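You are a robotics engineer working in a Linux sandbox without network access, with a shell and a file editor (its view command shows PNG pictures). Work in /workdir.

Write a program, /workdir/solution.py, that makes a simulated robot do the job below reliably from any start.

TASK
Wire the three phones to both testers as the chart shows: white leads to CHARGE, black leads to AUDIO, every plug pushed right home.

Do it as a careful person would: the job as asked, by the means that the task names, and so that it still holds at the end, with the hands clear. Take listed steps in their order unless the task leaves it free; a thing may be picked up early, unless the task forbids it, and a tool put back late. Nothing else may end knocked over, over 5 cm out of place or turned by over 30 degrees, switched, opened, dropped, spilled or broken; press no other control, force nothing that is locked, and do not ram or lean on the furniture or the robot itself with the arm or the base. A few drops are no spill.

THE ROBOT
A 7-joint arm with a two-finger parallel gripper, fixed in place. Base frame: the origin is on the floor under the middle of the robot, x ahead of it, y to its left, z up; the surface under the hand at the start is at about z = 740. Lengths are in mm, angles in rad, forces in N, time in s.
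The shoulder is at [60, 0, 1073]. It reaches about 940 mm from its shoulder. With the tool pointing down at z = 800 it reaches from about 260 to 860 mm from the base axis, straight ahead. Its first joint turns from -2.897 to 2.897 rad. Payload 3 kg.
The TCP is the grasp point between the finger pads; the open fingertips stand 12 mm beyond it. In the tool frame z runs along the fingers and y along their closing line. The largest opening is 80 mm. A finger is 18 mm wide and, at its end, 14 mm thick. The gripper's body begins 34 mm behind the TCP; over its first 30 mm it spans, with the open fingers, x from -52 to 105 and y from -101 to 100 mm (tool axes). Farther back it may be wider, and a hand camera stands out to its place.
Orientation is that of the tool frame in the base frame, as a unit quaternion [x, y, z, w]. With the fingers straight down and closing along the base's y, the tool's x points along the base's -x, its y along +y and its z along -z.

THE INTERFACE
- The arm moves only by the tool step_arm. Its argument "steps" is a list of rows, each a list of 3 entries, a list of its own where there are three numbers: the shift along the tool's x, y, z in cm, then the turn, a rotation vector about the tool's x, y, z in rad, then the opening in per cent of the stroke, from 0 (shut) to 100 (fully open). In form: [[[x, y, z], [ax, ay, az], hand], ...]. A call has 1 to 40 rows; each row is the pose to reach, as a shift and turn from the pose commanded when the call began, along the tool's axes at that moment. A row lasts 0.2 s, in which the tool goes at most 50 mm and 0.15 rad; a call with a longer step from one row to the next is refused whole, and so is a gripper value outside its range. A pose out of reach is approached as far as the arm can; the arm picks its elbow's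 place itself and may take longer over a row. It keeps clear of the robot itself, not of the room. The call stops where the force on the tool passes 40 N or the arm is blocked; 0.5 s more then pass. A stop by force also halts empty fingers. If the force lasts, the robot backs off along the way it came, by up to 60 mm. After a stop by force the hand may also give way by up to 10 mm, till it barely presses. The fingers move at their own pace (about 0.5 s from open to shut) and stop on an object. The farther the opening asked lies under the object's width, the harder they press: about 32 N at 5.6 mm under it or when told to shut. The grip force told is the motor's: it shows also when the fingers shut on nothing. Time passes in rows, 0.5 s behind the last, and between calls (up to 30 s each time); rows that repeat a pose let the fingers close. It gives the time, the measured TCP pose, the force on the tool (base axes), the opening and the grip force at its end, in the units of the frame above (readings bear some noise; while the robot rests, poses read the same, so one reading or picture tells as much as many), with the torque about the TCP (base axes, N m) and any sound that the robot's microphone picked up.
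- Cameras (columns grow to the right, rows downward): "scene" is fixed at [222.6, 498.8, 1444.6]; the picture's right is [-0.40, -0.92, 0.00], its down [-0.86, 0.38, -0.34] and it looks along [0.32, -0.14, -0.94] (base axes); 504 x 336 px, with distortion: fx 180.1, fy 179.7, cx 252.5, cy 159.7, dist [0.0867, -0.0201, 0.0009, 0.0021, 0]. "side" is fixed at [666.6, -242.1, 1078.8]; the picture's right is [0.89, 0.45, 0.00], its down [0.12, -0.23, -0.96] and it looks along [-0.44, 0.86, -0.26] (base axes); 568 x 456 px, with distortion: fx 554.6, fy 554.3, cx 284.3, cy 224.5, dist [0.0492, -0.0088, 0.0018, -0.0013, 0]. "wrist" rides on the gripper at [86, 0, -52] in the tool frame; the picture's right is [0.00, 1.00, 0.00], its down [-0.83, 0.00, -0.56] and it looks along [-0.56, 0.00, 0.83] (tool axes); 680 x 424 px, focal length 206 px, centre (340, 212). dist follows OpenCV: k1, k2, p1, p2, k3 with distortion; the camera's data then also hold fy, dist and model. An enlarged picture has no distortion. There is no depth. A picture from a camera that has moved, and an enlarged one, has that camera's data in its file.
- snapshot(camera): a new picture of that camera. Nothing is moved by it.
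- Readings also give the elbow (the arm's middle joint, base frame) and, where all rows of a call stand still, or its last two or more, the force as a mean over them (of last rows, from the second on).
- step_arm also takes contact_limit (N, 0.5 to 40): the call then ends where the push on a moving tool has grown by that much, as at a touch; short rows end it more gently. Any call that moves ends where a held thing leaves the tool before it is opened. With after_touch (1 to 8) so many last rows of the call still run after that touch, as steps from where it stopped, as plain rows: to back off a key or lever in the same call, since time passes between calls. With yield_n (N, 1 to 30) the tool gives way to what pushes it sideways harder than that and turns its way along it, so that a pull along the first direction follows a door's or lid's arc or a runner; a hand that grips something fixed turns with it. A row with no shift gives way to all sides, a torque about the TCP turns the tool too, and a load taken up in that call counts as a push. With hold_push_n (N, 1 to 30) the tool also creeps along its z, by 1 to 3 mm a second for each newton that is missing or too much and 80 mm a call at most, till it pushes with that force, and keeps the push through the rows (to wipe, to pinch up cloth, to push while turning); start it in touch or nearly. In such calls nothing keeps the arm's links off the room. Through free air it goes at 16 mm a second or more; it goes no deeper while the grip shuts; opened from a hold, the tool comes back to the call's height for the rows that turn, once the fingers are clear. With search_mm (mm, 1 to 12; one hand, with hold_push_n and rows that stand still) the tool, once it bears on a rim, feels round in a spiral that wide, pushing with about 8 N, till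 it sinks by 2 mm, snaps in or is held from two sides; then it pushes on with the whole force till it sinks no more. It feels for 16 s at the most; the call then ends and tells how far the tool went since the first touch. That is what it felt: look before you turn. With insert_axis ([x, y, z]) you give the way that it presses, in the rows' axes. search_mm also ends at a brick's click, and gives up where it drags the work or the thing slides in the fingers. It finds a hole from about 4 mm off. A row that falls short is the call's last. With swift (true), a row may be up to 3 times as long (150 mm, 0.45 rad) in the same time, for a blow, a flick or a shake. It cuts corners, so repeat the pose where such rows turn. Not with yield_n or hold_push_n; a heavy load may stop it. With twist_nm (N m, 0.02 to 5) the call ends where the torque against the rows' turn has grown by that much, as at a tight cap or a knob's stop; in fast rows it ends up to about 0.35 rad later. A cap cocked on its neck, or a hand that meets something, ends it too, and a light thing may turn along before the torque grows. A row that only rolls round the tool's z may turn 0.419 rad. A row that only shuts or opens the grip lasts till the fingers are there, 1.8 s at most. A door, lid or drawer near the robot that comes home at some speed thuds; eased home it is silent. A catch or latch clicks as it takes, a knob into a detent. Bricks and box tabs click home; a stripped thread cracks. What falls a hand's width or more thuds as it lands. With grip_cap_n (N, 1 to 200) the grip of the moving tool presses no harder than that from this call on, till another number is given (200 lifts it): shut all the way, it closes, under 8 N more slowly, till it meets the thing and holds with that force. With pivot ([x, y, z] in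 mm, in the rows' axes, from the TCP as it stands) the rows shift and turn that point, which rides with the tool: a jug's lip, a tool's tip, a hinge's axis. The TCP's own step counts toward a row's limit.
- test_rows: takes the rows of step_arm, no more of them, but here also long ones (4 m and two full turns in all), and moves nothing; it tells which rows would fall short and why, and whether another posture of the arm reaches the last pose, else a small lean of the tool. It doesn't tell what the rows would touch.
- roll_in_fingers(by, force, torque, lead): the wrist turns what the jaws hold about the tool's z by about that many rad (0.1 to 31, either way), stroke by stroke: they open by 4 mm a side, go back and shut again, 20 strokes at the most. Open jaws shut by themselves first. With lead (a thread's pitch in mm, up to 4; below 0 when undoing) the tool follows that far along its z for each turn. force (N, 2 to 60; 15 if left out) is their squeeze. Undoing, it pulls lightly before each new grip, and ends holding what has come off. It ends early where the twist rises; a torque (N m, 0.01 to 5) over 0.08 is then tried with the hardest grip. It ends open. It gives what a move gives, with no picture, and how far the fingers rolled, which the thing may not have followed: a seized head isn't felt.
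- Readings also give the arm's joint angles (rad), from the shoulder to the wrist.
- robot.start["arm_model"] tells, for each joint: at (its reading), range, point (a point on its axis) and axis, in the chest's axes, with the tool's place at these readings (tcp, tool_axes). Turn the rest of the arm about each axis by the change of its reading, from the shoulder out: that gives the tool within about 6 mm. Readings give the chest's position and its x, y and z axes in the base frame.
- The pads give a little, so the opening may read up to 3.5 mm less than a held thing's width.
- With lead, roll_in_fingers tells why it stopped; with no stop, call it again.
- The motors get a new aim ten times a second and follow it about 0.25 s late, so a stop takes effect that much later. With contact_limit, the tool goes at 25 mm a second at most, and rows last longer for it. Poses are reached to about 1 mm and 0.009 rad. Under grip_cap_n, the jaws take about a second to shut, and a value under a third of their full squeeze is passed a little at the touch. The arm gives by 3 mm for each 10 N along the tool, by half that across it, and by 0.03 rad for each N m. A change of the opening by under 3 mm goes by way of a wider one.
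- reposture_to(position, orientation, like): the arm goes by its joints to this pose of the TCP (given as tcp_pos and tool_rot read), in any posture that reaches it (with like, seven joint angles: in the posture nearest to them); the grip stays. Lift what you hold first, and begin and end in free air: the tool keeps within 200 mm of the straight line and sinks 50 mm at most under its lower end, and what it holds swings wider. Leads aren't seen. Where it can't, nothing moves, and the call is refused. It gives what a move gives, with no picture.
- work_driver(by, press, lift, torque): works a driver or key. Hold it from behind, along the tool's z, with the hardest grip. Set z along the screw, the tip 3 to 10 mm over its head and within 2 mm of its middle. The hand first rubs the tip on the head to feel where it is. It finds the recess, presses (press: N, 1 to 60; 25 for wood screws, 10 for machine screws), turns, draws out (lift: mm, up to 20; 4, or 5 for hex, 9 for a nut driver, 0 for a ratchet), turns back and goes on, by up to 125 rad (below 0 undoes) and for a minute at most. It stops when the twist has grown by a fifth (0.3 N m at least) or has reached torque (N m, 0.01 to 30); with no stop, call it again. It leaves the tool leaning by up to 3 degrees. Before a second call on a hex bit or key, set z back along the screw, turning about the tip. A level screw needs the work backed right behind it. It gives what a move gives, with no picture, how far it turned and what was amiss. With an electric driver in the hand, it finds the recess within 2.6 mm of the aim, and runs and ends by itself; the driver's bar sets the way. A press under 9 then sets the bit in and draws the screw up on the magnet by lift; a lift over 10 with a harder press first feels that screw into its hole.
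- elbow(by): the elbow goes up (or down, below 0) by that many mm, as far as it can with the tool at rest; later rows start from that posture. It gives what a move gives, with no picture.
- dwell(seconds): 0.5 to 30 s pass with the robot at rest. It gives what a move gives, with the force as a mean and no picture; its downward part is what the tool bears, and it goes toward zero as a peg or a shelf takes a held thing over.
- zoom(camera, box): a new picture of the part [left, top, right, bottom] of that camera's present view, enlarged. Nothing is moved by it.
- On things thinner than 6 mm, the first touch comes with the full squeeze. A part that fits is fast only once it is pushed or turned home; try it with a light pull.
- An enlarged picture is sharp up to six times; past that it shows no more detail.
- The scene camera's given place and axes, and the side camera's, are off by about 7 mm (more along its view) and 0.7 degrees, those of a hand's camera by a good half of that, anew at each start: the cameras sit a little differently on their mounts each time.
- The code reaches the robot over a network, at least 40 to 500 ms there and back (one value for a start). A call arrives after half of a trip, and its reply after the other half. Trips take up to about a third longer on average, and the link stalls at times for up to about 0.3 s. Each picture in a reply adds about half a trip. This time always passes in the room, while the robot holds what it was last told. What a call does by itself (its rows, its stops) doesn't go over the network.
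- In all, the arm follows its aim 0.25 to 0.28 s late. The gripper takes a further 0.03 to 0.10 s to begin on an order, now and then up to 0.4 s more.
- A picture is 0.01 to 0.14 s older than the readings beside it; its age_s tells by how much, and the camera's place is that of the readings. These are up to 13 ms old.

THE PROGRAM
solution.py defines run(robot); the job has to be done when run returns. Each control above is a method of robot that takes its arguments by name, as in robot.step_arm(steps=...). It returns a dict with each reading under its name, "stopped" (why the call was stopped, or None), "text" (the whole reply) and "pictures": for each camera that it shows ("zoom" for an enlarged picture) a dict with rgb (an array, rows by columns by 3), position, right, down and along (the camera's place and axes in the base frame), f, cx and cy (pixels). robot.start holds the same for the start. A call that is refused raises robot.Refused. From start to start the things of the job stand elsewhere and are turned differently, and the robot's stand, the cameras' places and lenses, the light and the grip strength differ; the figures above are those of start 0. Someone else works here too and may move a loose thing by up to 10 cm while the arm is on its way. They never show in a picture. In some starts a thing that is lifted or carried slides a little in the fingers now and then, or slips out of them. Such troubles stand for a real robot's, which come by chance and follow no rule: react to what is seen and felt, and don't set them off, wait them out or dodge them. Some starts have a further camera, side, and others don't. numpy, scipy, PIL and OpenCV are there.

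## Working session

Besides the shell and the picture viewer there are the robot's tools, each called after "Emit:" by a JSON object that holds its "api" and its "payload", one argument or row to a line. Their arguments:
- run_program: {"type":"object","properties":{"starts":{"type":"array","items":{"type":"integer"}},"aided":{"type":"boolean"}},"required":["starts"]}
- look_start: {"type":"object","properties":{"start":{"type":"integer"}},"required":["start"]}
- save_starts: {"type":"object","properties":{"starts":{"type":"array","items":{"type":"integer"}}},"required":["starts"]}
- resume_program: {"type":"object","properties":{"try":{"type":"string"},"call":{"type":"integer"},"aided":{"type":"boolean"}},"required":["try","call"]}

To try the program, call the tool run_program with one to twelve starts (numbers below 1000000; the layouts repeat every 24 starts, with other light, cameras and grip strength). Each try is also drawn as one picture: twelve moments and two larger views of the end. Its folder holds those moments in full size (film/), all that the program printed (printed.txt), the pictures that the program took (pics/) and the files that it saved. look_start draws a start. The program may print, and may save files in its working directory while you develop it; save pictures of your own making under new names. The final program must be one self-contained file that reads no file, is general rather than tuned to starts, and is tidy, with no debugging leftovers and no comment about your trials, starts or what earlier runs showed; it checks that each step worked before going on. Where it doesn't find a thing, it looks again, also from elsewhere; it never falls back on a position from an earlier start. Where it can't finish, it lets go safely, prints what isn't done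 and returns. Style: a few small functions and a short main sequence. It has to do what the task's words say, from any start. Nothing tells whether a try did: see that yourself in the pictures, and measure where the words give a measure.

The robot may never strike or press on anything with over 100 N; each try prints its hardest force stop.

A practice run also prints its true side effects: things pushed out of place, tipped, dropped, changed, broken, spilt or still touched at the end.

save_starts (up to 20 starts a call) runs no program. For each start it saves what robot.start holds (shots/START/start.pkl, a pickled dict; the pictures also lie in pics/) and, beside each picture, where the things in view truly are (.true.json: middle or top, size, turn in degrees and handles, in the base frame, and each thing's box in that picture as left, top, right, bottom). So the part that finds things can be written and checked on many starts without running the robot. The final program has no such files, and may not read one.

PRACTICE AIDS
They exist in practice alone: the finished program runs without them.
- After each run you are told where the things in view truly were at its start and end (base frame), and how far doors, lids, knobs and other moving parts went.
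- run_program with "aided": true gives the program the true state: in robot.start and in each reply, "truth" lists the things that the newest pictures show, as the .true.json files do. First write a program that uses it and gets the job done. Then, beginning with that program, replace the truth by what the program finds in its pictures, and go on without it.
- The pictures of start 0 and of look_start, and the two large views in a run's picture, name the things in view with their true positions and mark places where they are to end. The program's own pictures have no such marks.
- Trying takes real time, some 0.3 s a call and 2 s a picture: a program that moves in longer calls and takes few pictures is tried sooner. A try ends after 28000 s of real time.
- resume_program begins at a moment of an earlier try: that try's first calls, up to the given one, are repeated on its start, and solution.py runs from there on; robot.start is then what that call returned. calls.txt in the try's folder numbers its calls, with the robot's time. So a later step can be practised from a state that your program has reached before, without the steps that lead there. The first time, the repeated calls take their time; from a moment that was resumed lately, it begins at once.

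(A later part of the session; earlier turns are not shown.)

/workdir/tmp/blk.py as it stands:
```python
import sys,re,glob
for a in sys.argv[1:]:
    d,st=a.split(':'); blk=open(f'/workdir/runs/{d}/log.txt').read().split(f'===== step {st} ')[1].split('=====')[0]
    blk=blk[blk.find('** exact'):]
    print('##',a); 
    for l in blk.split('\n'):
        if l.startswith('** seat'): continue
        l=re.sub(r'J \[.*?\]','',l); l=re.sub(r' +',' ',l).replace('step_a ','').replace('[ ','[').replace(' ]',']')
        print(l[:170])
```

```bash
cd /workdir/tmp && python blk.py 021_start29:15 | cut -c1-200 | tail -22; python blk.py 021_start36:14 | cut -c1-200| tail -16; python blk.py 021_start43:4 | cut -c1-200| tail -16;  python blk.py 021_start46:29 | cut -c1-200| tail -16
```

```text
** hold 0.4s SQUARE [-127. -192. 14.] h-32 lean 0.0 skew 0.30 w13.9 entry [-24. -4.] clutter 0
545 t992 n6 pos [-150.2 -196. 65.7] h-32 F [-0.3 -0.3 -0.5] gap 0.0 
546 t996 n11 contact=8 pos [-127. -192.8 23.] h-32 F [0.3 0. 0.2] gap 0.0 
547 t997 n3 pos [-126.9 -192.8 23.1] h-32 F [0.1 0. 0.1] gap 21.1 
548 t998 n3 pos [-126.6 -191.3 24.1] h-32 F [-0.4 0. -0.4] gap 21.1 
549 t1000 n6 contact=3 pos [-126.1 -191.6 13.5] h-32 F [-0.4 0.4 -0.6] gap 21.1 
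550 t1001 n1 pos [-126.2 -191.7 13.6] h-32 F [-0.3 -0. 0.2] gap 21.1 
551 t1008 n5 pos [-125.4 -191.3 14.5] h-32 F [-0. 0. 2.] gap 8.2 
** gripped gap 8.2 above 1.0 
553 t1009 n2 pos [-126.3 -191.5 23.3] h-32 F [0.8 -0.1 0.7] gap 8.2 
554 t1010 n20 contact=8 pos [-134.6 -194.5 25.7] h-33 F [4.3 -1.1 0.6] gap 8.2 touch 
555 t1012 n2 pos [-153.2 -194.5 23.9] h-32 F [-0.7 0.1 0.2] gap 8.2 
 TEXT heard: pop
556 t1013 n5 contact=3 pos [-152.7 -194.7 15.7] h-32 F [0.2 -0.5 -1.2] gap 8.2 
!! carry: the lead is caught, or has slipped out
!! plug_in: the lead is caught, or has slipped out
PRINT Trying again: the lead is caught, or has slipped out
557 t1015 n3 pos [-152.7 -194.8 15.8] h-32 F [0.3 -0. -0.1] gap 12.4 
558 t1016 n3 pos [-157.4 -193.3 32.1] h-32 F [-0.8 0.2 -1.] gap 12.4 
559 t1017 n1 pos [-157.4 -193.3 32.1] h-32 F [0.2 -0.3 -0.] gap 35.2 
560 t1020 n7 contact=6 pos [-158.6 -194.4 97.9] h-32 F [-0.6 -0.1 -0.2] gap 35.2 

485 t793 n5 pos [-147.8 41.7 18.5] h-32 F [0.7 0.4 0.6] gap 2.4 
** gripped gap 2.4 above -0.6 
** set_aside s(-107,85,89|84)
487 t795 n2 pos [-147.9 41.7 27.9] h-32 F [0.1 0.6 0.1] gap 2.4 
488 t797 n12 contact=8 pos [-161.9 33.5 29.4] h-32 F [0.6 0.5 0.9] gap 2.4 touch 
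 TEXT heard: pop | stopped in row 2: the force on the tool changed by as much as was asked; the commanded pose now lies on the row's line, as far along as the tool got
489 t798 n2 pos [-170.6 29.7 27.7] h-32 F [-0.4 -0.1 0.4] gap 2.4 
490 t799 n5 contact=3 pos [-171.6 30.2 22.1] h-32 F [0.2 -0.4 -0.7] gap 2.4 
!! carry: the lead is caught, or has slipped out
!! set_aside: the lead is caught, or has slipped out
PRINT Trying again: the lead is caught, or has slipped out
491 t801 n3 pos [-171.6 30. 21.] h-32 F [0.3 0.3 -0.1] gap 7.2 
492 t802 n3 pos [-176.6 31.2 38.2] h-32 F [-0.1 0.2 0.] gap 6.5 
493 t803 n1 pos [-176.6 31.2 38.1] h-32 F [0.2 -0. -0.2] gap 35.0 
494 t806 n7 contact=6 pos [-177.4 31.3 99.] h-32 F [0.5 0.2 0.2] gap 35.0 

125 t210 n5 pos [-144.4 166.9 15.5] h62 F [0.8 0.5 0.4] gap 3.0 
** gripped gap 3.0 above 3.0 
** set_aside s(-56,234,25|100)
127 t212 n2 pos [-145. 166.7 24.9] h62 F [1. 0.1 0.1] gap 3.0 
128 t214 n11 contact=8 pos [-151.5 154.4 25.8] h62 F [0.2 0.4 0.1] gap 3.0 touch 
 TEXT heard: pop | stopped in row 2: the force on the tool changed by as much as was asked; the commanded pose now lies on the row's line, as far along as the tool got
129 t215 n2 pos [-157.1 146.6 25.6] h62 F [0.2 -0.4 0.1] gap 3.0 
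130 t216 n5 contact=3 pos [-156.9 146.4 19.7] h62 F [0.4 0.6 -0.8] gap 3.0 
!! carry: the lead is caught, or has slipped out
!! set_aside: the lead is caught, or has slipped out
PRINT Trying again: the lead is caught, or has slipped out
131 t218 n3 pos [-156.9 146.4 19.7] h62 F [-0.2 -0.1 -0.2] gap 7.9 
132 t219 n3 pos [-161.9 146.9 35.9] h62 F [-0.1 -0.1 -0.2] gap 7.9 
133 t220 n1 pos [-161.9 146.9 35.8] h62 F [0.3 0.2 -0.1] gap 35.0 
134 t223 n7 contact=6 pos [-161.5 147. 99.4] h62 F [0.5 -0.2 -0.2] gap 35.0 

1107 t2140 n1 pos [-115.9 88.7 13.8] h78 F [-0. -0.7 0.9] gap 18.1 
1108 t2142 n5 pos [-116. 88.8 13.6] h78 F [0.2 0.2 0.2] gap 8.0 
** gripped gap 8.0 above 0.1 TRUE black front [-115.9 88.3] z5.0 h-101 tilt90
1110 t2144 n2 pos [-116.9 88.3 24.2] h78 F [0.1 0.4 1.3] gap 8.0 
1111 t2156 n20 contact=8 pos [-86.4 -70.5 74.4] h35 F [-0.6 0.5 0.] gap 8.0 touch 
 TEXT heard: pop | stops so far: 3, the hardest at 50 N | stopped in row 17: the force on the tool changed by as much as was asked; the commanded pose now lies on the row
1112 t2159 n11 pos [-113.2 119. 72.4] h78 F [0.6 -0.2 -0.7] gap 8.0 
1113 t2163 n16 contact=3 pos [-114.5 118.2 15.8] h78 F [-1. -0.7 0.1] gap 8.0 
!! carry: the lead is caught, or has slipped out
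!! plug_in: the lead is caught, or has slipped out
PRINT Trying again: the lead is caught, or has slipped out
1114 t2165 n3 pos [-114.6 117.9 15.7] h78 F [-0. 0.1 0.2] gap 11.9 
1115 t2167 n3 pos [-119.8 117.6 30.9] h78 F [0.1 0.1 0.5] gap 11.9 
1116 t2168 n1 pos [-119.9 118.2 31.] h78 F [0.2 0.2 0.1] gap 34.7 
1117 t2171 n7 contact=6 pos [-119.1 116.9 98.] h78 F [-0.2 -0.9 0.1] gap 34.7 
```

```bash
cd /workdir/tmp && python blk.py 021_start46:21 | cut -c1-200 | tail -22; python blk.py 021_start46:22 | cut -c1-250 | head -22; python blk.py 021_start55:13 | cut -c1-220 | grep -B6 -A6 STOP;  python blk.py 021_start46:20 | cut -c1-220 | grep -B6 -A8 STOP
```

```text
## 021_start46:21
** exact 0.6s j(-98,-213,-45|59) [-98.2 -212.6] z 6.4 p 0 TRUE black front [-98.3 -213.] z4.0 h-46 tilt88
** hold 0.3s SQUARE [-108. -203. 14.] h-28 lean 0.0 skew 0.30 w13.9 entry [16. 24.] clutter 8
719 t1448 n6 pos [-92.5 -176.8 63.8] h-28 F [-0.5 0.6 -0.3] gap 0.3 
720 t1452 n11 contact=8 pos [-108.2 -203. 24.1] h-28 F [-0.6 0.7 0.8] gap 0.3 
721 t1454 n3 pos [-108.2 -202.9 24.2] h-28 F [0.1 0.2 0.] gap 21.2 
722 t1456 n6 contact=3 pos [-108.6 -203.3 13.5] h-28 F [-0.7 -0.1 0.6] gap 21.2 
723 t1457 n1 pos [-108.6 -203.3 13.5] h-28 F [0.3 0.3 0.] gap 21.2 
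724 t1459 n5 pos [-108. -203.7 15.6] h-28 F [-0.5 -0.1 4.4] gap 7.1 
** gripped gap 7.1 above 2.1 TRUE black front [-94. -211.] z5.0 h-28 tilt94
726 t1460 n2 pos [-108.4 -202.5 23.8] h-28 F [1. 0.3 0.2] gap 7.1 
727 t1474 n20 contact=8 pos [-63.1 29.7 70.5] h-4 F [0.1 -0.5 0.] gap 7.1 touch 
728 t1477 n12 pos [-92.7 -180.9 73.3] h-27 F [-0.5 -0.5 0.4] gap 7.1 
729 t1481 n15 contact=3 pos [-91.8 -179.9 20.3] h-27 F [0.4 0.1 0.6] gap 7.1 
!! carry: the lead is caught, or has slipped out
!! plug_in: the lead is caught, or has slipped out
PRINT Trying again: the lead is caught, or has slipped out
730 t1482 n3 pos [-91.9 -179.6 20.2] h-27 F [-0.2 0.1 -0.2] gap 11.7 
731 t1484 n3 pos [-98. -180.1 35.6] h-27 F [0.8 -0.9 0.2] gap 11.7 
732 t1485 n1 pos [-98. -180.1 35.6] h-27 F [-0.1 -0. -0.2] gap 34.6 
733 t1489 n7 contact=6 pos [-97.1 -178.1 101.1] h-27 F [-0.4 0.3 0.1] gap 34.6 

## 021_start46:22
** exact 0.6s j(-71,-167,16|93) [-70.6 -166.5] z 5.8 p 0 TRUE black front [-70.7 -166.8] z5.0 h16 tilt90
** hold 0.4s SQUARE [-84. -170. 14.] h16 lean 0.0 skew 0.00 w8.0 entry [4. -16.] clutter 0
812 t1602 n5 pos [-76.3 -187.8 63.9] h16 F [-0.3 0.1 0.3] gap 0.0 
813 t1605 n10 contact=8 pos [-81.6 -172.4 23.8] h16 F [0.4 -0.4 -0.6] gap 0.0 
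814 t1607 n3 pos [-81.7 -172.5 23.7] h17 F [-0. -0.4 0.] gap 15.0 
815 t1608 n3 pos [-83.5 -171.1 23.] h16 F [-0.1 0. -0.2] gap 15.0 
816 t1610 n6 contact=3 pos [-83.6 -169.4 15.4] h16 F [0.6 0.5 -0.3] gap 15.0 
817 t1612 n1 pos [-83.6 -169.4 15.4] h16 F [0.2 -0.2 0.3] gap 15.0 
818 t1614 n5 pos [-83.6 -169.4 15.] h16 F [-0. -0.1 0.5] gap 7.4 
** gripped gap 7.4 above 1.5 TRUE black front [-70.7 -165.4] z5.0 h16 tilt90
820 t1616 n2 pos [-83.8 -169. 24.9] h16 F [-0.2 0.2 0.1] gap 7.4 
821 t1630 n19 contact=8 pos [-57.1 63.1 64.5] h-0 F [0.3 -0. 0.1] gap 7.4 
822 t1632 n5 pos [-39.5 62.6 46.] h-0 F [0.2 -0.1 -0.2] gap 7.4 
823 t1633 n3 pos [-32.4 62.5 45.9] h-0 F [0.3 0.5 -0.5] gap 7.4 
824 t1634 n3 pos [-32.5 62.4 44.6] h-0 F [-0.3 -0.3 -0.2] gap 7.4 
825 t1636 n3 pos [-33. 61.1 43.5] h-0 F [0. 0.2 -0.] gap 7.4 
826 t1637 n3 pos [-33.5 62.2 43.5] h-0 F [0.2 -0.4 -0.4] gap 7.4 
** ready: [j62] front at [-20.2 0.1 -0.7] TRUE black front [-20.1 62.2] z33.0 h-0 tilt89
828 t1640 n14 contact=5 pos [-26. 61.5 42.9] h-0 F [-0.6 -0.5 -0.6] gap 7.3 touch 
829 t1641 n1 pos [-27.9 61.1 43.] h-0 F [0.3 -0. 0.5] gap 7.3 
830 t1648 n4 hold_pu=10 search_=4.0 insert_=[-1. 0. 0.] pos [-15.8 61.4 46.2] h0 F [-6.9 -0.2 1.2] gap 6.8 STOP stopped in row 4: it sank and bears again, or is held from
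471 t822 n5 pos [-43. -198.2 46.] h0 F [-0.1 -0.1 -0.6] gap 7.0 
472 t824 n3 pos [-39.8 -198.5 44.9] h0 F [-15.9 0.8 2.6] gap 7.0 
473 t825 n3 pos [-39.9 -198.3 43.9] h-0 F [-27.1 1.1 3.3] gap 7.0 
474 t826 n3 pos [-39.8 -198.3 43.4] h-0 F [-33.2 0.6 2.2] gap 6.9 
475 t827 n3 pos [-39.4 -198.7 42.6] h-0 F [-38.8 0.6 0.8] gap 6.9 
** ready: [j-198] front at [-24.7 -0.8 -2.8] TRUE black front [-12.3 -200.] z34.0 h-4 tilt92
477 t828 n16 contact=5 pos [-39.6 -199.4 42.1] h-0 F [-4.2 0.8 1.5] gap 7.0 STOP stopped in row 2: the force on the tool passed its limit at 42 N (the readings are from a
478 t829 n1 pos [-40. -199.2 42.] h0 F [-1.4 0.4 -0.1] gap 6.9 
479 t836 n4 hold_pu=10 search_=4.0 insert_=[-1. 0. 0.1] pos [-32.4 -195.6 44.1] h0 F [-7.2 0.4 0.4] gap 6.9 STOP stopped in row 4: it sank and bears again, or is held fro
 TEXT mean force: [-5.39, -4.79, 0.36] | the tool went since the first touch: [2.5, 7.7, 2.2] | stops so far: 1, the hardest at 42 N | stopped in row 4: it sank and bears
480 t837 n18 contact=8.8 pos [-32.3 -195.6 44.1] h0 F [-0.1 0.2 -0.2] gap 6.9 touch 
481 t838 n1 pos [-32.3 -195.6 44.] h-0 F [0. 0.5 -0.2] gap 6.9 
482 t839 n1 pos [-32.3 -195.6 44.1] h0 F [4.2 0.4 -0.7] gap 6.9 
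483 t851 n4 hold_pu=10 search_=5.0 insert_=[-1. -0. 0.1] pos [-32.1 -195.4 43.6] h-1 F [-7.7 -1.2 0.6] gap 5.6 STOP stopped in row 4: it sank and bears again, or is held 
 TEXT mean force: [-4.63, -6.31, 0.6] | the tool went since the first touch: [0.2, 0.7, -0.5] | heard: snap | stops so far: 1, the hardest at 42 N | stopped in row 4: it 
484 t852 n18 contact=12.3 pos [-32.3 -195.9 43.2] h-1 F [-1.8 -2.9 0.] gap 3.5 touch 
485 t853 n1 pos [-32.3 -195.6 43.6] h-1 F [0.1 -3.5 -1.5] gap 3.5 
** pushed True True [-17.8 1.8 -2.]
486 t855 n3 pos [-32.4 -196. 43.4] h-1 F [-0.2 -0.1 -0.5] gap 7.1 
487 t856 n3 pos [-37.3 -192.2 59.8] h-1 F [-0.1 -0.5 0.1] gap 7.2 
693 t1400 n10 contact=8 pos [-124. -208.1 26.1] h-85 F [0.6 0.1 0.] gap 0.0 
694 t1401 n3 pos [-124.2 -208.2 26.1] h-85 F [0.2 0.1 -0.2] gap 29.0 
695 t1403 n3 pos [-124.6 -209.1 24.1] h-85 F [0.1 0.2 -0.] gap 29.0 
696 t1404 n6 contact=3 pos [-124.1 -209.1 20.2] h-85 F [0.1 -0.1 0.9] gap 29.0 touch 
697 t1406 n3 pos [-123.1 -209.4 23.3] h-85 F [-0.2 0.1 0.5] gap 38.0 
698 t1407 n3 pos [-124.8 -209.4 23.2] h-85 F [0.1 -0.1 -0.1] gap 38.0 
699 t1409 n6 contact=3 pos [-124.8 -209.4 20.3] h-85 F [0.5 -0.6 -0.5] gap 38.0 STOP stopped in row 3: the force on the tool passed its limit at 40 N (the readings are fr
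700 t1410 n3 pos [-124.8 -209.5 22.8] h-85 F [0.2 -0.1 0.] gap 46.7 
701 t1412 n6 contact=3 pos [-124.4 -209.4 20.5] h-85 F [-0.9 0.4 -0.4] gap 46.7 touch 
!! pinch: the fingers came down on something
PRINT Trying again: the fingers came down on something
702 t1413 n3 pos [-130.4 -209.9 35.7] h-85 F [0.1 -0. 0.1] gap 46.7 
703 t1415 n1 pos [-130.4 -209.8 35.6] h-85 F [-0.1 -0.2 -0.1] gap 34.9 
704 t1418 n7 contact=6 pos [-130.9 -209.5 100.] h-85 F [-0.2 -0.4 -0.9] gap 34.9 
```

```bash
cd /workdir/runs/021_start46 && awk '/===== step 22/,/===== step 23/' log.txt | cut -c1-260 | head -30; grep -h "draw out" -A16 ../021_start28/log.txt | cut -c1-200 | head -40
```

```text
===== step 22 call 733 seated [w230] [w198] [w166] [s89] [s3] [s-83] [j-24] [j-110] [j-166] [j-198] [j-230] y 0
734 t1491 step_a n8  pos [-121.   -44.2  196.5] h-6 F [ 1.6  0.2 -1.7] gap 0.1 J [-0.4  0.2 -0.3  2.1  0.1  1.   0.2] STOP stopped in row 6: the force on the tool passed its limit at 50 N (the readings are from after the stop); the commanded pose is now the me
   TEXT heard: pop | stops so far: 2, the hardest at 50 N | stopped in row 6: the force on the tool passed its limit at 50 N (the readings are from after the stop); the commanded pose is now the measured one
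735 t1492 step_a n1  pos [-120.6  -46.3  198.8] h-7 F [ 0.7 -0.  -2.6] gap 0.1 J [-0.4  0.2 -0.3  2.1  0.1  1.   0.2]  
736 t1494 repost n0 like=[-0.5  0.2  0.   2.2  0.   0.8  0.3] pos [-129.4   -2.7  223.8] h-1 F [ 14.4  -4.3 -24. ] gap 0.1 J [-0.7  0.2  0.1  2.1  0.   1.1  0.2]  
737 t1495 step_a n3  pos [-130.4   -1.   228.7] h0 F [ 17.6  -6.2 -28.7] gap 0.1 J [-0.7  0.2  0.1  2.1  0.   1.2  0.2]  
** survey 2.0s j(-71,-168,17|70) j(-8,-60,17|35) 
743 t1502 step_a n10  pos [-41.1 109.6 198.7] h-0 F [  0.6 -11.8 -11.5] gap 0.1 J [-0.5  0.5  0.1  1.8 -0.1  1.   0.4] STOP stopped in row 6: the force on the tool passed its limit at 42 N (the readings are from after the stop); the commanded pose is now the m
744 t1503 step_a n1  pos [-41.  109.3 200. ] h-0 F [  0.4 -12.9 -12.3] gap 0.1 J [-0.5  0.5  0.1  1.8 -0.1  1.   0.4]  
745 t1504 repost n0 like=[-0.3  0.2  0.   2.2  0.   0.8  0.5] pos [ 32.1 230.5 196.8] h0 F [-0.4 -0.5 -0.9] gap 0.1 J [-0.2  0.7 -0.1  1.4  0.   0.9  0.5]  
   TEXT heard: pop | stops so far: 3, the hardest at 50 N
746 t1506 step_a n3  pos [ 33.5 229.8 195.5] h0 F [-0.   0.2 -0.1] gap 0.1 J [-0.2  0.7 -0.1  1.4  0.   0.9  0.5]  
** seat [w230] 1.0  TRUE wide front [ -0.4 230.2] z35.0 h2 tilt90
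748 t1508 step_a n4  pos [ 57.8 195.5 182.6] h-0 F [-0.2 -0.1 -0.2] gap 0.1 J [-0.3  0.9 -0.1  1.1  0.1  1.1  0.4]  
** seat [w198] 0.3  TRUE wide front [  0.3 198. ] z35.0 h-0 tilt90
750 t1510 step_a n3  pos [ 57.1 165.3 180.8] h-0 F [-0.  -0.1 -0.3] gap 0.1 J [-0.3  0.8 -0.1  1.2  0.1  1.1  0.4]  
** seat [w166] 0.7  TRUE wide front [  0.3 166.8] z34.0 h-0 tilt94
752 t1512 step_a n4  pos [ 55.7  86.2 181.2] h-0 F [-0.  -0.3 -0.2] gap 0.1 J [-0.4  0.7 -0.1  1.4  0.1  1.   0.2]  
** seat [s89] -0.1  TRUE slim front [ 0.5 89.8] z35.0 h-0 tilt90
754 t1515 step_a n5  pos [ 56.7   0.7 182.9] h-0 F [ 0.1 -0.3  0.1] gap 0.1 J [-0.5  0.6 -0.1  1.5  0.1  1.   0.1]  
** seat [s3] 0.5  TRUE slim front [-0.2  3.8] z35.0 h-2 tilt89
756 t1518 step_a n5  pos [ 54.4 -86.9 181.7] h-0 F [ 0.1 -0.3 -0.2] gap 0.1 J [-0.6  0.6 -0.2  1.6  0.1  0.9 -0. ]  
** seat [s-83] 1.1  TRUE slim front [ -0.3 -82.2] z35.0 h-8 tilt88
** push again [s-83] 1.1
758 t1520 step_a n7  pos [-34.1 -83.2  54.8] h-0 F [ 0.2  0.  -0.2] gap 14.0 J [-0.6  0.6 -0.1  2.   0.2  0.6 -0. ]  
759 t1522 step_a n3  pos [-33.2 -83.4  54.9] h-0 F [0.2 0.2 0.2] gap 14.0 J [-0.6  0.6 -0.1  2.   0.2  0.6 -0. ]  
760 t1523 step_a n3  pos [-33.  -82.4  54.8] h0 F [0.2 0.1 0.3] gap 14.0 J [-0.6  0.6 -0.1  2.   0.1  0.6 -0. ]  
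761 t1525 step_a n3  pos [-31.8 -82.6  55.9] h-0 F [-0.2 -0.7  0.2] gap 14.0 J [-0.6  0.6 -0.1  2.   0.2  0.6 -0. ]  
762 t1527 step_a n6 contact=3 pos [-31.7 -82.2  45.4] h-0 F [ 0.6 -0.7 -0.3] gap 14.0 J [-0.6  0.6 -0.1  2.   0.2  0.6 -0. ]  
763 t1529 step_a n5  pos [-32.4 -82.2  45.6] h-0 F [-0.6 -0.1  0.6] gap 0.0 J [-0.6  0.6 -0.1  2.   0.2  0.6 -0. ]  
** draw out [j-230]
317 t512 step_a n18  pos [ -32.2 -229.8   54.9] h0 F [ 0.2  0.3 -0.4] gap 13.9 J [ 0.6  0.6  0.   2.  -0.   0.6 -0.1]  
318 t513 step_a n3  pos [ -32.3 -229.8   55.8] h0 F [ 0.3  0.3 -0.1] gap 13.9 J [ 0.6  0.6  0.   2.  -0.   0.6 -0.1]  
319 t514 step_a n3  pos [ -33.4 -229.5   55.8] h0 F [0.1 0.1 0.2] gap 13.9 J [ 0.6  0.6  0.   2.  -0.   0.6 -0.1]  
320 t516 step_a n6 contact=3 pos [ -33.3 -229.9   42.9] h0 F [0.5 0.1 0.4] gap 13.9 J [ 0.6  0.6  0.   2.  -0.1  0.5 -0.1]  
321 t518 step_a n5  pos [ -33.3 -229.9   43. ] h0 F [-0.3  0.1 -0.2] gap 3.5 J [ 0.6  0.6  0.   2.  -0.1  0.5 -0.1]  
322 t521 step_a n12  pos [ -68.5 -230.4   44.4] h0 F [-0.2 -0.1  0.8] gap 3.5 J [ 0.6  0.6  0.   2.1 -0.1  0.5 -0.1]  
   TEXT heard: pop
323 t537 step_a n20 contact=8 pos [-191.6 -275.5  308.7] h0 F [-0.1 -0.6 -0.8] gap 3.5 J [ 0.5 -0.2  0.1  2.4  0.   1.  -0.3]  
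324 t540 step_a n4 contact=8 pos [-192.4 -274.7  390.8] h0 F [ 0.6 -0.  -0.4] gap 3.5 J [ 0.4 -0.3  0.1  2.2  0.   1.2 -0.3]  
325 t545 step_a n20  pos [-102.1 -236.   114.2] h0 F [-1.1 -0.4 -0.8] gap 3.5 J [ 0.5  0.3  0.1  2.2 -0.1  0.6 -0.1]  
326 t547 step_a n8  pos [ -68.7 -228.1   44. ] h0 F [ 0.3 -0.2 -0. ] gap 3.5 J [ 0.6  0.6  0.1  2.1 -0.1  0.5 -0.1]  
327 t548 step_a n2  pos [ -68.2 -228.8   53.6] h0 F [-0.4  0.3 -1. ] gap 3.5 J [ 0.6  0.6  0.1  2.1 -0.1  0.5 -0.1]  
328 t551 step_a n5 contact=8 pos [ -78.6 -229.3   63.3] h0 F [0.3 1.  0.3] gap 3.5 J [ 0.6  0.5  0.1  2.1 -0.1  0.5 -0.1]  
329 t552 step_a n5  pos [ -61.7 -230.4   45.5] h0 F [ 0.  -0.4 -0.5] gap 3.5 J [ 0.6  0.6  0.1  2.1 -0.1  0.5 -0.1]  
330 t554 step_a n3  pos [ -54.9 -230.2   45.9] h0 F [ 0.2 -0.2  0. ] gap 3.5 J [ 0.6  0.6  0.1  2.  -0.1  0.5 -0.1]  
331 t555 step_a n3  pos [ -53.8 -229.7   43.7] h0 F [-0.2  0.1 -0.6] gap 3.5 J [ 0.6  0.6  0.1  2.  -0.1  0.5 -0.1]  
--
** draw out [w198]
437 t721 step_a n9  pos [-33.7 199.7  55.5] h0 F [ 0.4  0.  -0.2] gap 13.8 J [ 1.   0.9  0.4  1.5 -0.4  0.8  0.7]  
438 t722 step_a n3  pos [-35.2 197.6  56.8] h0 F [0.1 0.2 0.1] gap 13.8 J [ 1.   0.9  0.4  1.5 -0.4  0.8  0.7]  
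439 t724 step_a n3  pos [-35.5 198.   55.4] h-0 F [-0.   0.1 -0.2] gap 13.8 J [ 1.   0.9  0.4  1.5 -0.4  0.8  0.7]  
440 t725 step_a n6 contact=3 pos [-35.9 197.6  43.2] h-0 F [-0.2 -0.2 -0.1] gap 13.8 J [ 1.   0.9  0.4  1.5 -0.4  0.8  0.8]  
441 t727 step_a n5  pos [-36.  197.8  43.2] h-0 F [-0.2  0.4  0.1] gap 2.9 J [ 1.   0.9  0.4  1.5 -0.4  0.8  0.8]  
442 t730 step_a n12  pos [-70.5 196.9  42.8] h-0 F [0.3 0.1 0.3] gap 2.9 J [ 1.   0.8  0.4  1.7 -0.4  0.7  0.8]  
   TEXT heard: pop
443 t746 step_a n20 contact=8 pos [-192.2    2.4  211.3] h-0 F [-0.8  1.3  0.8] gap 2.9 J [ 0.5 -0.   0.6  2.4  0.   0.7  0.3]  
444 t754 step_a n9 contact=8 pos [-191.5    2.3  390. ] h-0 F [-0.4 -0.7 -1. ] gap 2.9 J [ 0.5 -0.3  0.5  2.2  0.2  1.2  0.2]  
445 t759 step_a n20  pos [-114.7  150.3  144.8] h0 F [-0.1 -1.3  1.2] gap 2.9 J [ 0.8  0.5  0.6  2.  -0.4  0.8  0.8]  
446 t762 step_a n11  pos [-71.2 197.   42.9] h-0 F [ 0.4 -0.2 -0.2] gap 2.9 J [ 0.9  0.8  0.4  1.7 -0.5  0.7  0.8]  
447 t762 step_a n2  pos [-71.  198.1  52.8] h-0 F [-0.6 -0.3 -0.5] gap 2.9 J [ 0.9  0.8  0.4  1.7 -0.5  0.7  0.8]  
448 t765 step_a n5 contact=8 pos [-77.1 196.5  59.4] h-0 F [ 0.5 -0.1  0.1] gap 2.9 J [ 0.9  0.8  0.5  1.7 -0.5  0.7  0.8]  
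449 t766 step_a n5  pos [-59.2 197.7  42. ] h-0 F [0.1 0.2 0.1] gap 2.9 J [ 0.9  0.9  0.4  1.6 -0.5  0.8  0.8]  
450 t768 step_a n3  pos [-51.4 197.6  41.6] h-0 F [ 0.2 -0.  -0.1] gap 2.9 J [ 0.9  0.9  0.4  1.6 -0.5  0.8  0.8]  
451 t769 step_a n3  pos [-51.3 197.6  42.7] h-0 F [-0.2 -0.   0.1] gap 2.9 J [ 0.9  0.9  0.4  1.6 -0.5  0.8  0.8]  
```

```bash
cd /workdir/runs && grep -l "gap 69\|gap 70" 01[5-9]*/log.txt 02*/log.txt; for f in $(grep -l "gap 69\.\|gap 70\." 01[7-9]*/log.txt 02*/log.txt); do echo == $f; grep -B9 -A5 "gap 69\.\|gap 70\." $f | cut -c1-170 | sed 's/J \[.*\]//' | head -40; done; grep -h "hardest" 01[5-9]*/log.txt 02*/log.txt | grep -o "hardest at [0-9]* N" | sort | uniq -c
```

```text
018_start26/log.txt
018_start39/log.txt
== 018_start26/log.txt
418 t749 step_a n4 hold_pu=10 search_=6.0 insert_=[-1.   0.   0.2] pos [-10.3 228.8  46. ] h0 F [-8.  -0.1  0.1] gap 14.8   
   TEXT mean force: [-8.0, -0.07, 0.11] | the tool went since the first touch: [0.0, -0.5, 0.0]
419 t751 step_a n6 contact=16.0 pos [-10.3 228.8  46. ] h0 F [-2.7 -0.9  0.1] gap 14.8  touch 
420 t752 step_a n1  pos [-10.3 228.8  46. ] h0 F [-2.3  0.3 -1.3] gap 14.8   
** pushed True False [ 4.8 -0.7 -0.1]
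421 t753 step_a n3  pos [-10.6 229.3  47.2] h0 F [-2.8  1.3 -0.4] gap 18.7   
422 t754 step_a n2  pos [-10.4 228.3  61.7] h0 F [-3.1  0.1 -3.1] gap 19.0   
423 t756 step_a n1  pos [-10.4 228.3  62. ] h0 F [-0.7  0.1 -0.3] gap 34.8   
424 t758 step_a n4 contact=6 pos [ -9.9 228.2  81.9] h-0 F [-5.4 -2.   6.7] gap 35.1  touch 
425 t760 step_a n4  pos [ -8.2 238.   82.2] h-2 F [ 1.2 -0.7 -0.2] gap 70.3  STOP stopped in row 4: the force on the tool passed its
426 t762 step_a n2 contact=6 pos [-10.3 245.7  98.7] h-1 F [-0.1  0.1  0.3] gap 70.3   
427 t764 step_a n5  pos [ 56.4 231.  181.5] h0 F [-0.   0.   0.8] gap 0.0   
** seat [w230] 1.7  TRUE wide front [ -1.2 229.2] z35.0 h-2 tilt88
** push again [w230] 1.7
429 t766 step_a n8  pos [-36.3 232.3  53.2] h0 F [-0.1  0.5 -0.5] gap 14.2   
430 t768 step_a n3  pos [-36.6 230.2  55. ] h0 F [-0.2  0.3  0. ] gap 14.2   
== 018_start39/log.txt
202 t334 step_a n11 contact=5 pos [-21.  198.4  44.9] h0 F [ 1.7 -0.4  0.9] gap 15.2  touch 
203 t336 step_a n9 contact=16 pos [-15.  198.2  45. ] h0 F [-11.5  -0.8   1.6] gap 15.2   
   TEXT heard: snap
204 t337 step_a n1  pos [-15.  198.2  45. ] h0 F [-9.9 -2.7  2.6] gap 15.2   
** pushed True True [ 2.6  0.2 -0.6]
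205 t339 step_a n3  pos [-15.  198.2  45. ] h0 F [ 0.1 -0.  -0.1] gap 19.0   
206 t340 step_a n2  pos [-12.  199.8  59.7] h0 F [-1.7  0.1 -2. ] gap 18.9   
207 t342 step_a n1  pos [-12.1 199.1  60.4] h0 F [-2.3  1.1 -0.6] gap 34.8   
208 t343 step_a n4 contact=6 pos [-11.9 198.1  62. ] h0 F [ 0.3 -0.   0.5] gap 35.3  touch 
209 t344 step_a n2  pos [-11.8 203.2  58. ] h0 F [-0.7 -0.1  1.6] gap 70.0  STOP stopped in row 2: the force on the tool passed its 
210 t346 step_a n5 contact=6 pos [-10.7 207.3  79.6] h-0 F [ 0.7 -0.   3.1] gap 70.0  touch 
211 t348 step_a n3  pos [ -9.8 205.6  79.7] h0 F [ 0.7 -0.3  0.7] gap 70.3  STOP stopped in row 3: the force on the tool passed its 
212 t349 step_a n3 contact=6 pos [-10.6 194.5 100.9] h-0 F [0.6 0.2 0.9] gap 69.2   
===== step 7 call 212 seated [w198] [s-83] [j-24] [j-110] [j-166] [j-230] y 0
213 t352 step_a n9  pos [-134.3   -0.3  228.8] h0 F [-0.7 -0.4  0.5] gap 0.0   
** survey 2.2s w(-62,159,2|94) w(-58,66,11|87) s(-60,117,0|100) s(-39,27,17|99) s(-168,378,6|36) j(-90,-79,-23|76) j(-100,-23,-41|68) 
** leads 1.2s w(-62,159,2|94)~s(-60,117,0|100) w(-58,66,11|87)~s(-39,27,17|99)
** move w(-58,66,11|87) -> [w230]
     29 hardest at 40 N
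      6 hardest at 42 N
      8 hardest at 43 N
      4 hardest at 47 N
     12 hardest at 50 N
      1 hardest at 54 N
      5 hardest at 55 N
      1 hardest at 56 N
      1 hardest at 67 N
```

```bash
cd /workdir/runs && for f in 01[5-9]*/log.txt 02*/log.txt; do grep -B3 "passed its limit" $f | grep -v TEXT | cut -c1-230 | sed 's/J \[.*\]//' | sed "s|^|${f%/*} |" | grep -B1 "passed its" ; done | cut -c1-220
```

```text
015_start20 262 t395 step_a n3  pos [-86.  -54.   24.2] h-18 F [ 0.1  0.  -0. ] gap 14.9   
015_start20 263 t396 step_a n4 {'contact_limit': 3} pos [-86.1 -53.1  13.9] h-18 F [0.6 0.4 0.5] gap 14.9  stopped in row 4: the force on the tool passed its limit at 40 N (the readings are from after the
016_start10 31 t58 step_a n3  pos [-97.4 -50.7  25.4] h7 F [-0.  -0.1  0.1] gap 15.1   
016_start10 32 t61 step_a n7 contact=3 pos [-97.1 -51.2  14.8] h7 F [-0.  -1.  -0.1] gap 15.1  STOP stopped in row 7: the force on the tool passed its limit at 40 N (the readings are from after the stop);
016_start3 339 t641 step_a n3  pos [ -55.7 -213.6   26.2] h-22 F [-0.5 -1.8  0.2] gap 15.1   
016_start3 340 t644 step_a n7 contact=3 pos [ -56.6 -212.7   14.4] h-22 F [0.  0.4 0.1] gap 15.1  STOP stopped in row 7: the force on the tool passed its limit at 40 N (the readings are from after the st
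016_start4 362 t631 step_a n7 contact=3 pos [-90.1  68.4  12.2] h5 F [-0.4  0.6  2.5] gap 22.9   
016_start4 363 t632 step_a n5  pos [-90.3  68.5  12.2] h5 F [-1.1 -0.4 -0.1] gap 15.0  STOP stopped in row 1: the force on the tool passed its limit at 40 N (the readings are from after the stop); the co
016_start5 241 t406 step_a n7 contact=3 pos [ -96.4 -167.    12.6] h-12 F [ 0.1 -0.1  0.3] gap 14.8  touch 
016_start5 242 t407 step_a n5  pos [ -96.8 -167.2   12.9] h-12 F [-0.1  0.3  1.3] gap 10.6  STOP stopped in row 1: the force on the tool passed its limit at 40 N (the readings are from after the stop); t
016_start6 429 t742 step_a n8  pos [-65.   47.7  79.9] h15 F [ 0.7 -0.1 -1. ] gap 14.8   
016_start6 430 t745 step_a n16  pos [-65.2 137.   69.7] h3 F [ 1.2 -8.  -2. ] gap 14.8  STOP stopped in row 9: the force on the tool passed its limit at 56 N (the readings are from after the stop); the c
016_start6 !! plug_in: the arm fell short (stopped in row 9: the force on the tool passed its limit at 56 N (the readings are from after the stop); the commanded pose is now the measured one)
016_start6 PRINT Trying again: the arm fell short (stopped in row 9: the force on the tool passed its limit at 56 N (the readings are from after the stop); the commanded pose is now the measured one)
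--
016_start6 ===== step 20 call 433 seated [w166] [s89] [s-83] [j62] [j-24] [j-230] y 0
016_start6 434 t751 step_a n8  pos [-96.7  62.4 155.3] h2 F [-0.8 -0.3  0.8] gap 1.0  STOP stopped in row 5: the force on the tool passed its limit at 47 N (the readings are from after the stop); the com
--
016_start6 437 t755 step_a n3  pos [-131.4    0.6  232.3] h-0 F [ 0.2 -0.1 -0.4] gap 1.2   
016_start6 443 t762 step_a n9  pos [-109.7   94.4  219. ] h-0 F [  4.5 -13.6  -8.1] gap 0.8  STOP stopped in row 5: the force on the tool passed its limit at 66 N (the readings are from after the stop); 
016_start6 444 t764 repost n0 like=[1.3 0.2 0.  2.2 0.  0.8 0.5] pos [-95.6 110.2 200.9] h-1 F [  5.2 -20.6 -13.1] gap 0.2  STOP the force on the tool passed its limit at 58 N (the readings are from afte
016_start6 445 t765 step_a n7  pos [-97.6 161.8 218.7] h-1 F [-0.9  0.8  0.1] gap 0.2  STOP stopped in row 3: the force on the tool passed its limit at 67 N (the readings are from after the stop); the co
016_start6 !! survey: the arm fell short (stopped in row 3: the force on the tool passed its limit at 67 N (the readings are from after the stop); the commanded pose is now the measured one)
016_start6 PRINT Trying again: the arm fell short (stopped in row 3: the force on the tool passed its limit at 67 N (the readings are from after the stop); the commanded pose is now the measured one)
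016_start7 ** set_aside j(-129,-116,108|43)
016_start7 454 t785 step_a n17  pos [ -95.  -198.9   24.3] h64 F [ 1.6 -0.6  2.4] gap 6.9  STOP stopped in row 10: the force on the tool passed its limit at 40 N (the readings are from after the stop); t
016_start7 !! set_aside: the arm fell short (stopped in row 10: the force on the tool passed its limit at 40 N (the readings are from after the stop); the commanded pose is now the measured one)
016_start7 PRINT Trying again: the arm fell short (stopped in row 10: the force on the tool passed its limit at 40 N (the readings are from after the stop); the commanded pose is now the measured one)
016_start8 294 t505 step_a n7 contact=3 pos [-114.2   70.3   14.6] h11 F [0.1 0.8 0.8] gap 27.2  touch 
016_start8 295 t507 step_a n5  pos [-112.8   69.8   20.4] h11 F [ 0.1 -0.   0. ] gap 1.5  STOP stopped in row 1: the force on the tool passed its limit at 40 N (the readings are from after the stop); the
--
016_start8 329 t563 step_a n10  pos [-90.7  42.9  24.8] h42 F [ 0.5  0.2 -0.1] gap 38.8   
016_start8 330 t565 step_a n7 contact=3 pos [-90.9  43.6  12.5] h42 F [ 0.7 -0.1 -0.3] gap 38.8  STOP stopped in row 7: the force on the tool passed its limit at 40 N (the readings are from after the sto
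016_start9 89 t129 step_a n3  pos [-165.6 -203.4   24.5] h-9 F [ 0.1  0.  -0.2] gap 15.3   
016_start9 90 t131 step_a n7 contact=3 pos [-165.8 -203.1   12.2] h-9 F [ 0.5  0.2 -0.4] gap 15.3  STOP stopped in row 7: the force on the tool passed its limit at 40 N (the readings are from after the s
--
016_start9 ===== step 11 call 274 seated [j62] [j-24] [j-110] [j-166] [j-198] [j-230] y 0
016_start9 275 t392 step_a n11  pos [-122.4   -0.3  182.2] h12 F [  8.1   0.5 -10.2] gap 0.0  STOP stopped in row 9: the force on the tool passed its limit at 55 N (the readings are from after the stop);
016_start9 276 t393 step_a n1  pos [-118.9   -0.6  192.4] h12 F [ 18.2   0.6 -24.5] gap 0.0   
016_start9 277 t394 repost n0 like=[1.  0.2 0.  2.2 0.  0.8 0.2] pos [-120.2   -3.3  190.6] h6 F [ 15.8   2.7 -19.9] gap 0.0  STOP the force on the tool passed its limit at 49 N (the readings are from af
016_start9 278 t395 step_a n4  pos [-122.7   -7.2  202.7] h3 F [ 4.  -9.6 -4.7] gap 0.0  STOP stopped in row 2: the force on the tool passed its limit at 48 N (the readings are from after the stop); the 
016_start9 !! survey: the arm fell short (stopped in row 2: the force on the tool passed its limit at 48 N (the readings are from after the stop); the commanded pose is now the measured one)
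016_start9 PRINT Trying again: the arm fell short (stopped in row 2: the force on the tool passed its limit at 48 N (the readings are from after the stop); the commanded pose is now the measured one)
018_start26 424 t758 step_a n4 contact=6 pos [ -9.9 228.2  81.9] h-0 F [-5.4 -2.   6.7] gap 35.1  touch 
018_start26 425 t760 step_a n4  pos [ -8.2 238.   82.2] h-2 F [ 1.2 -0.7 -0.2] gap 70.3  STOP stopped in row 4: the force on the tool passed its limit at 54 N (the readings are from after the stop); the c
018_start39 208 t343 step_a n4 contact=6 pos [-11.9 198.1  62. ] h0 F [ 0.3 -0.   0.5] gap 35.3  touch 
018_start39 209 t344 step_a n2  pos [-11.8 203.2  58. ] h0 F [-0.7 -0.1  1.6] gap 70.0  STOP stopped in row 2: the force on the tool passed its limit at 40 N (the readings are from after the stop); the co
018_start39 210 t346 step_a n5 contact=6 pos [-10.7 207.3  79.6] h-0 F [ 0.7 -0.   3.1] gap 70.0  touch 
018_start39 211 t348 step_a n3  pos [ -9.8 205.6  79.7] h0 F [ 0.7 -0.3  0.7] gap 70.3  STOP stopped in row 3: the force on the tool passed its limit at 43 N (the readings are from after the stop); the co
021_start46 698 t1407 step_a n3  pos [-124.8 -209.4   23.2] h-85 F [ 0.1 -0.1 -0.1] gap 38.0   
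021_start46 699 t1409 step_a n6 contact=3 pos [-124.8 -209.4   20.3] h-85 F [ 0.5 -0.6 -0.5] gap 38.0  STOP stopped in row 3: the force on the tool passed its limit at 40 N (the readings are from after th
--
021_start46 ===== step 22 call 733 seated [w230] [w198] [w166] [s89] [s3] [s-83] [j-24] [j-110] [j-166] [j-198] [j-230] y 0
021_start46 734 t1491 step_a n8  pos [-121.   -44.2  196.5] h-6 F [ 1.6  0.2 -1.7] gap 0.1  STOP stopped in row 6: the force on the tool passed its limit at 50 N (the readings are from after the stop); th
--
021_start46 ** survey 2.0s j(-71,-168,17|70) j(-8,-60,17|35) 
021_start46 743 t1502 step_a n10  pos [-41.1 109.6 198.7] h-0 F [  0.6 -11.8 -11.5] gap 0.1  STOP stopped in row 6: the force on the tool passed its limit at 42 N (the readings are from after the stop); t
021_start55 ** ready: [j-198] front at [-24.7  -0.8  -2.8]  TRUE black front [ -12.3 -200. ] z34.0 h-4 tilt92
021_start55 477 t828 step_a n16 contact=5 pos [ -39.6 -199.4   42.1] h-0 F [-4.2  0.8  1.5] gap 7.0  STOP stopped in row 2: the force on the tool passed its limit at 42 N (the readings are from after the 
```

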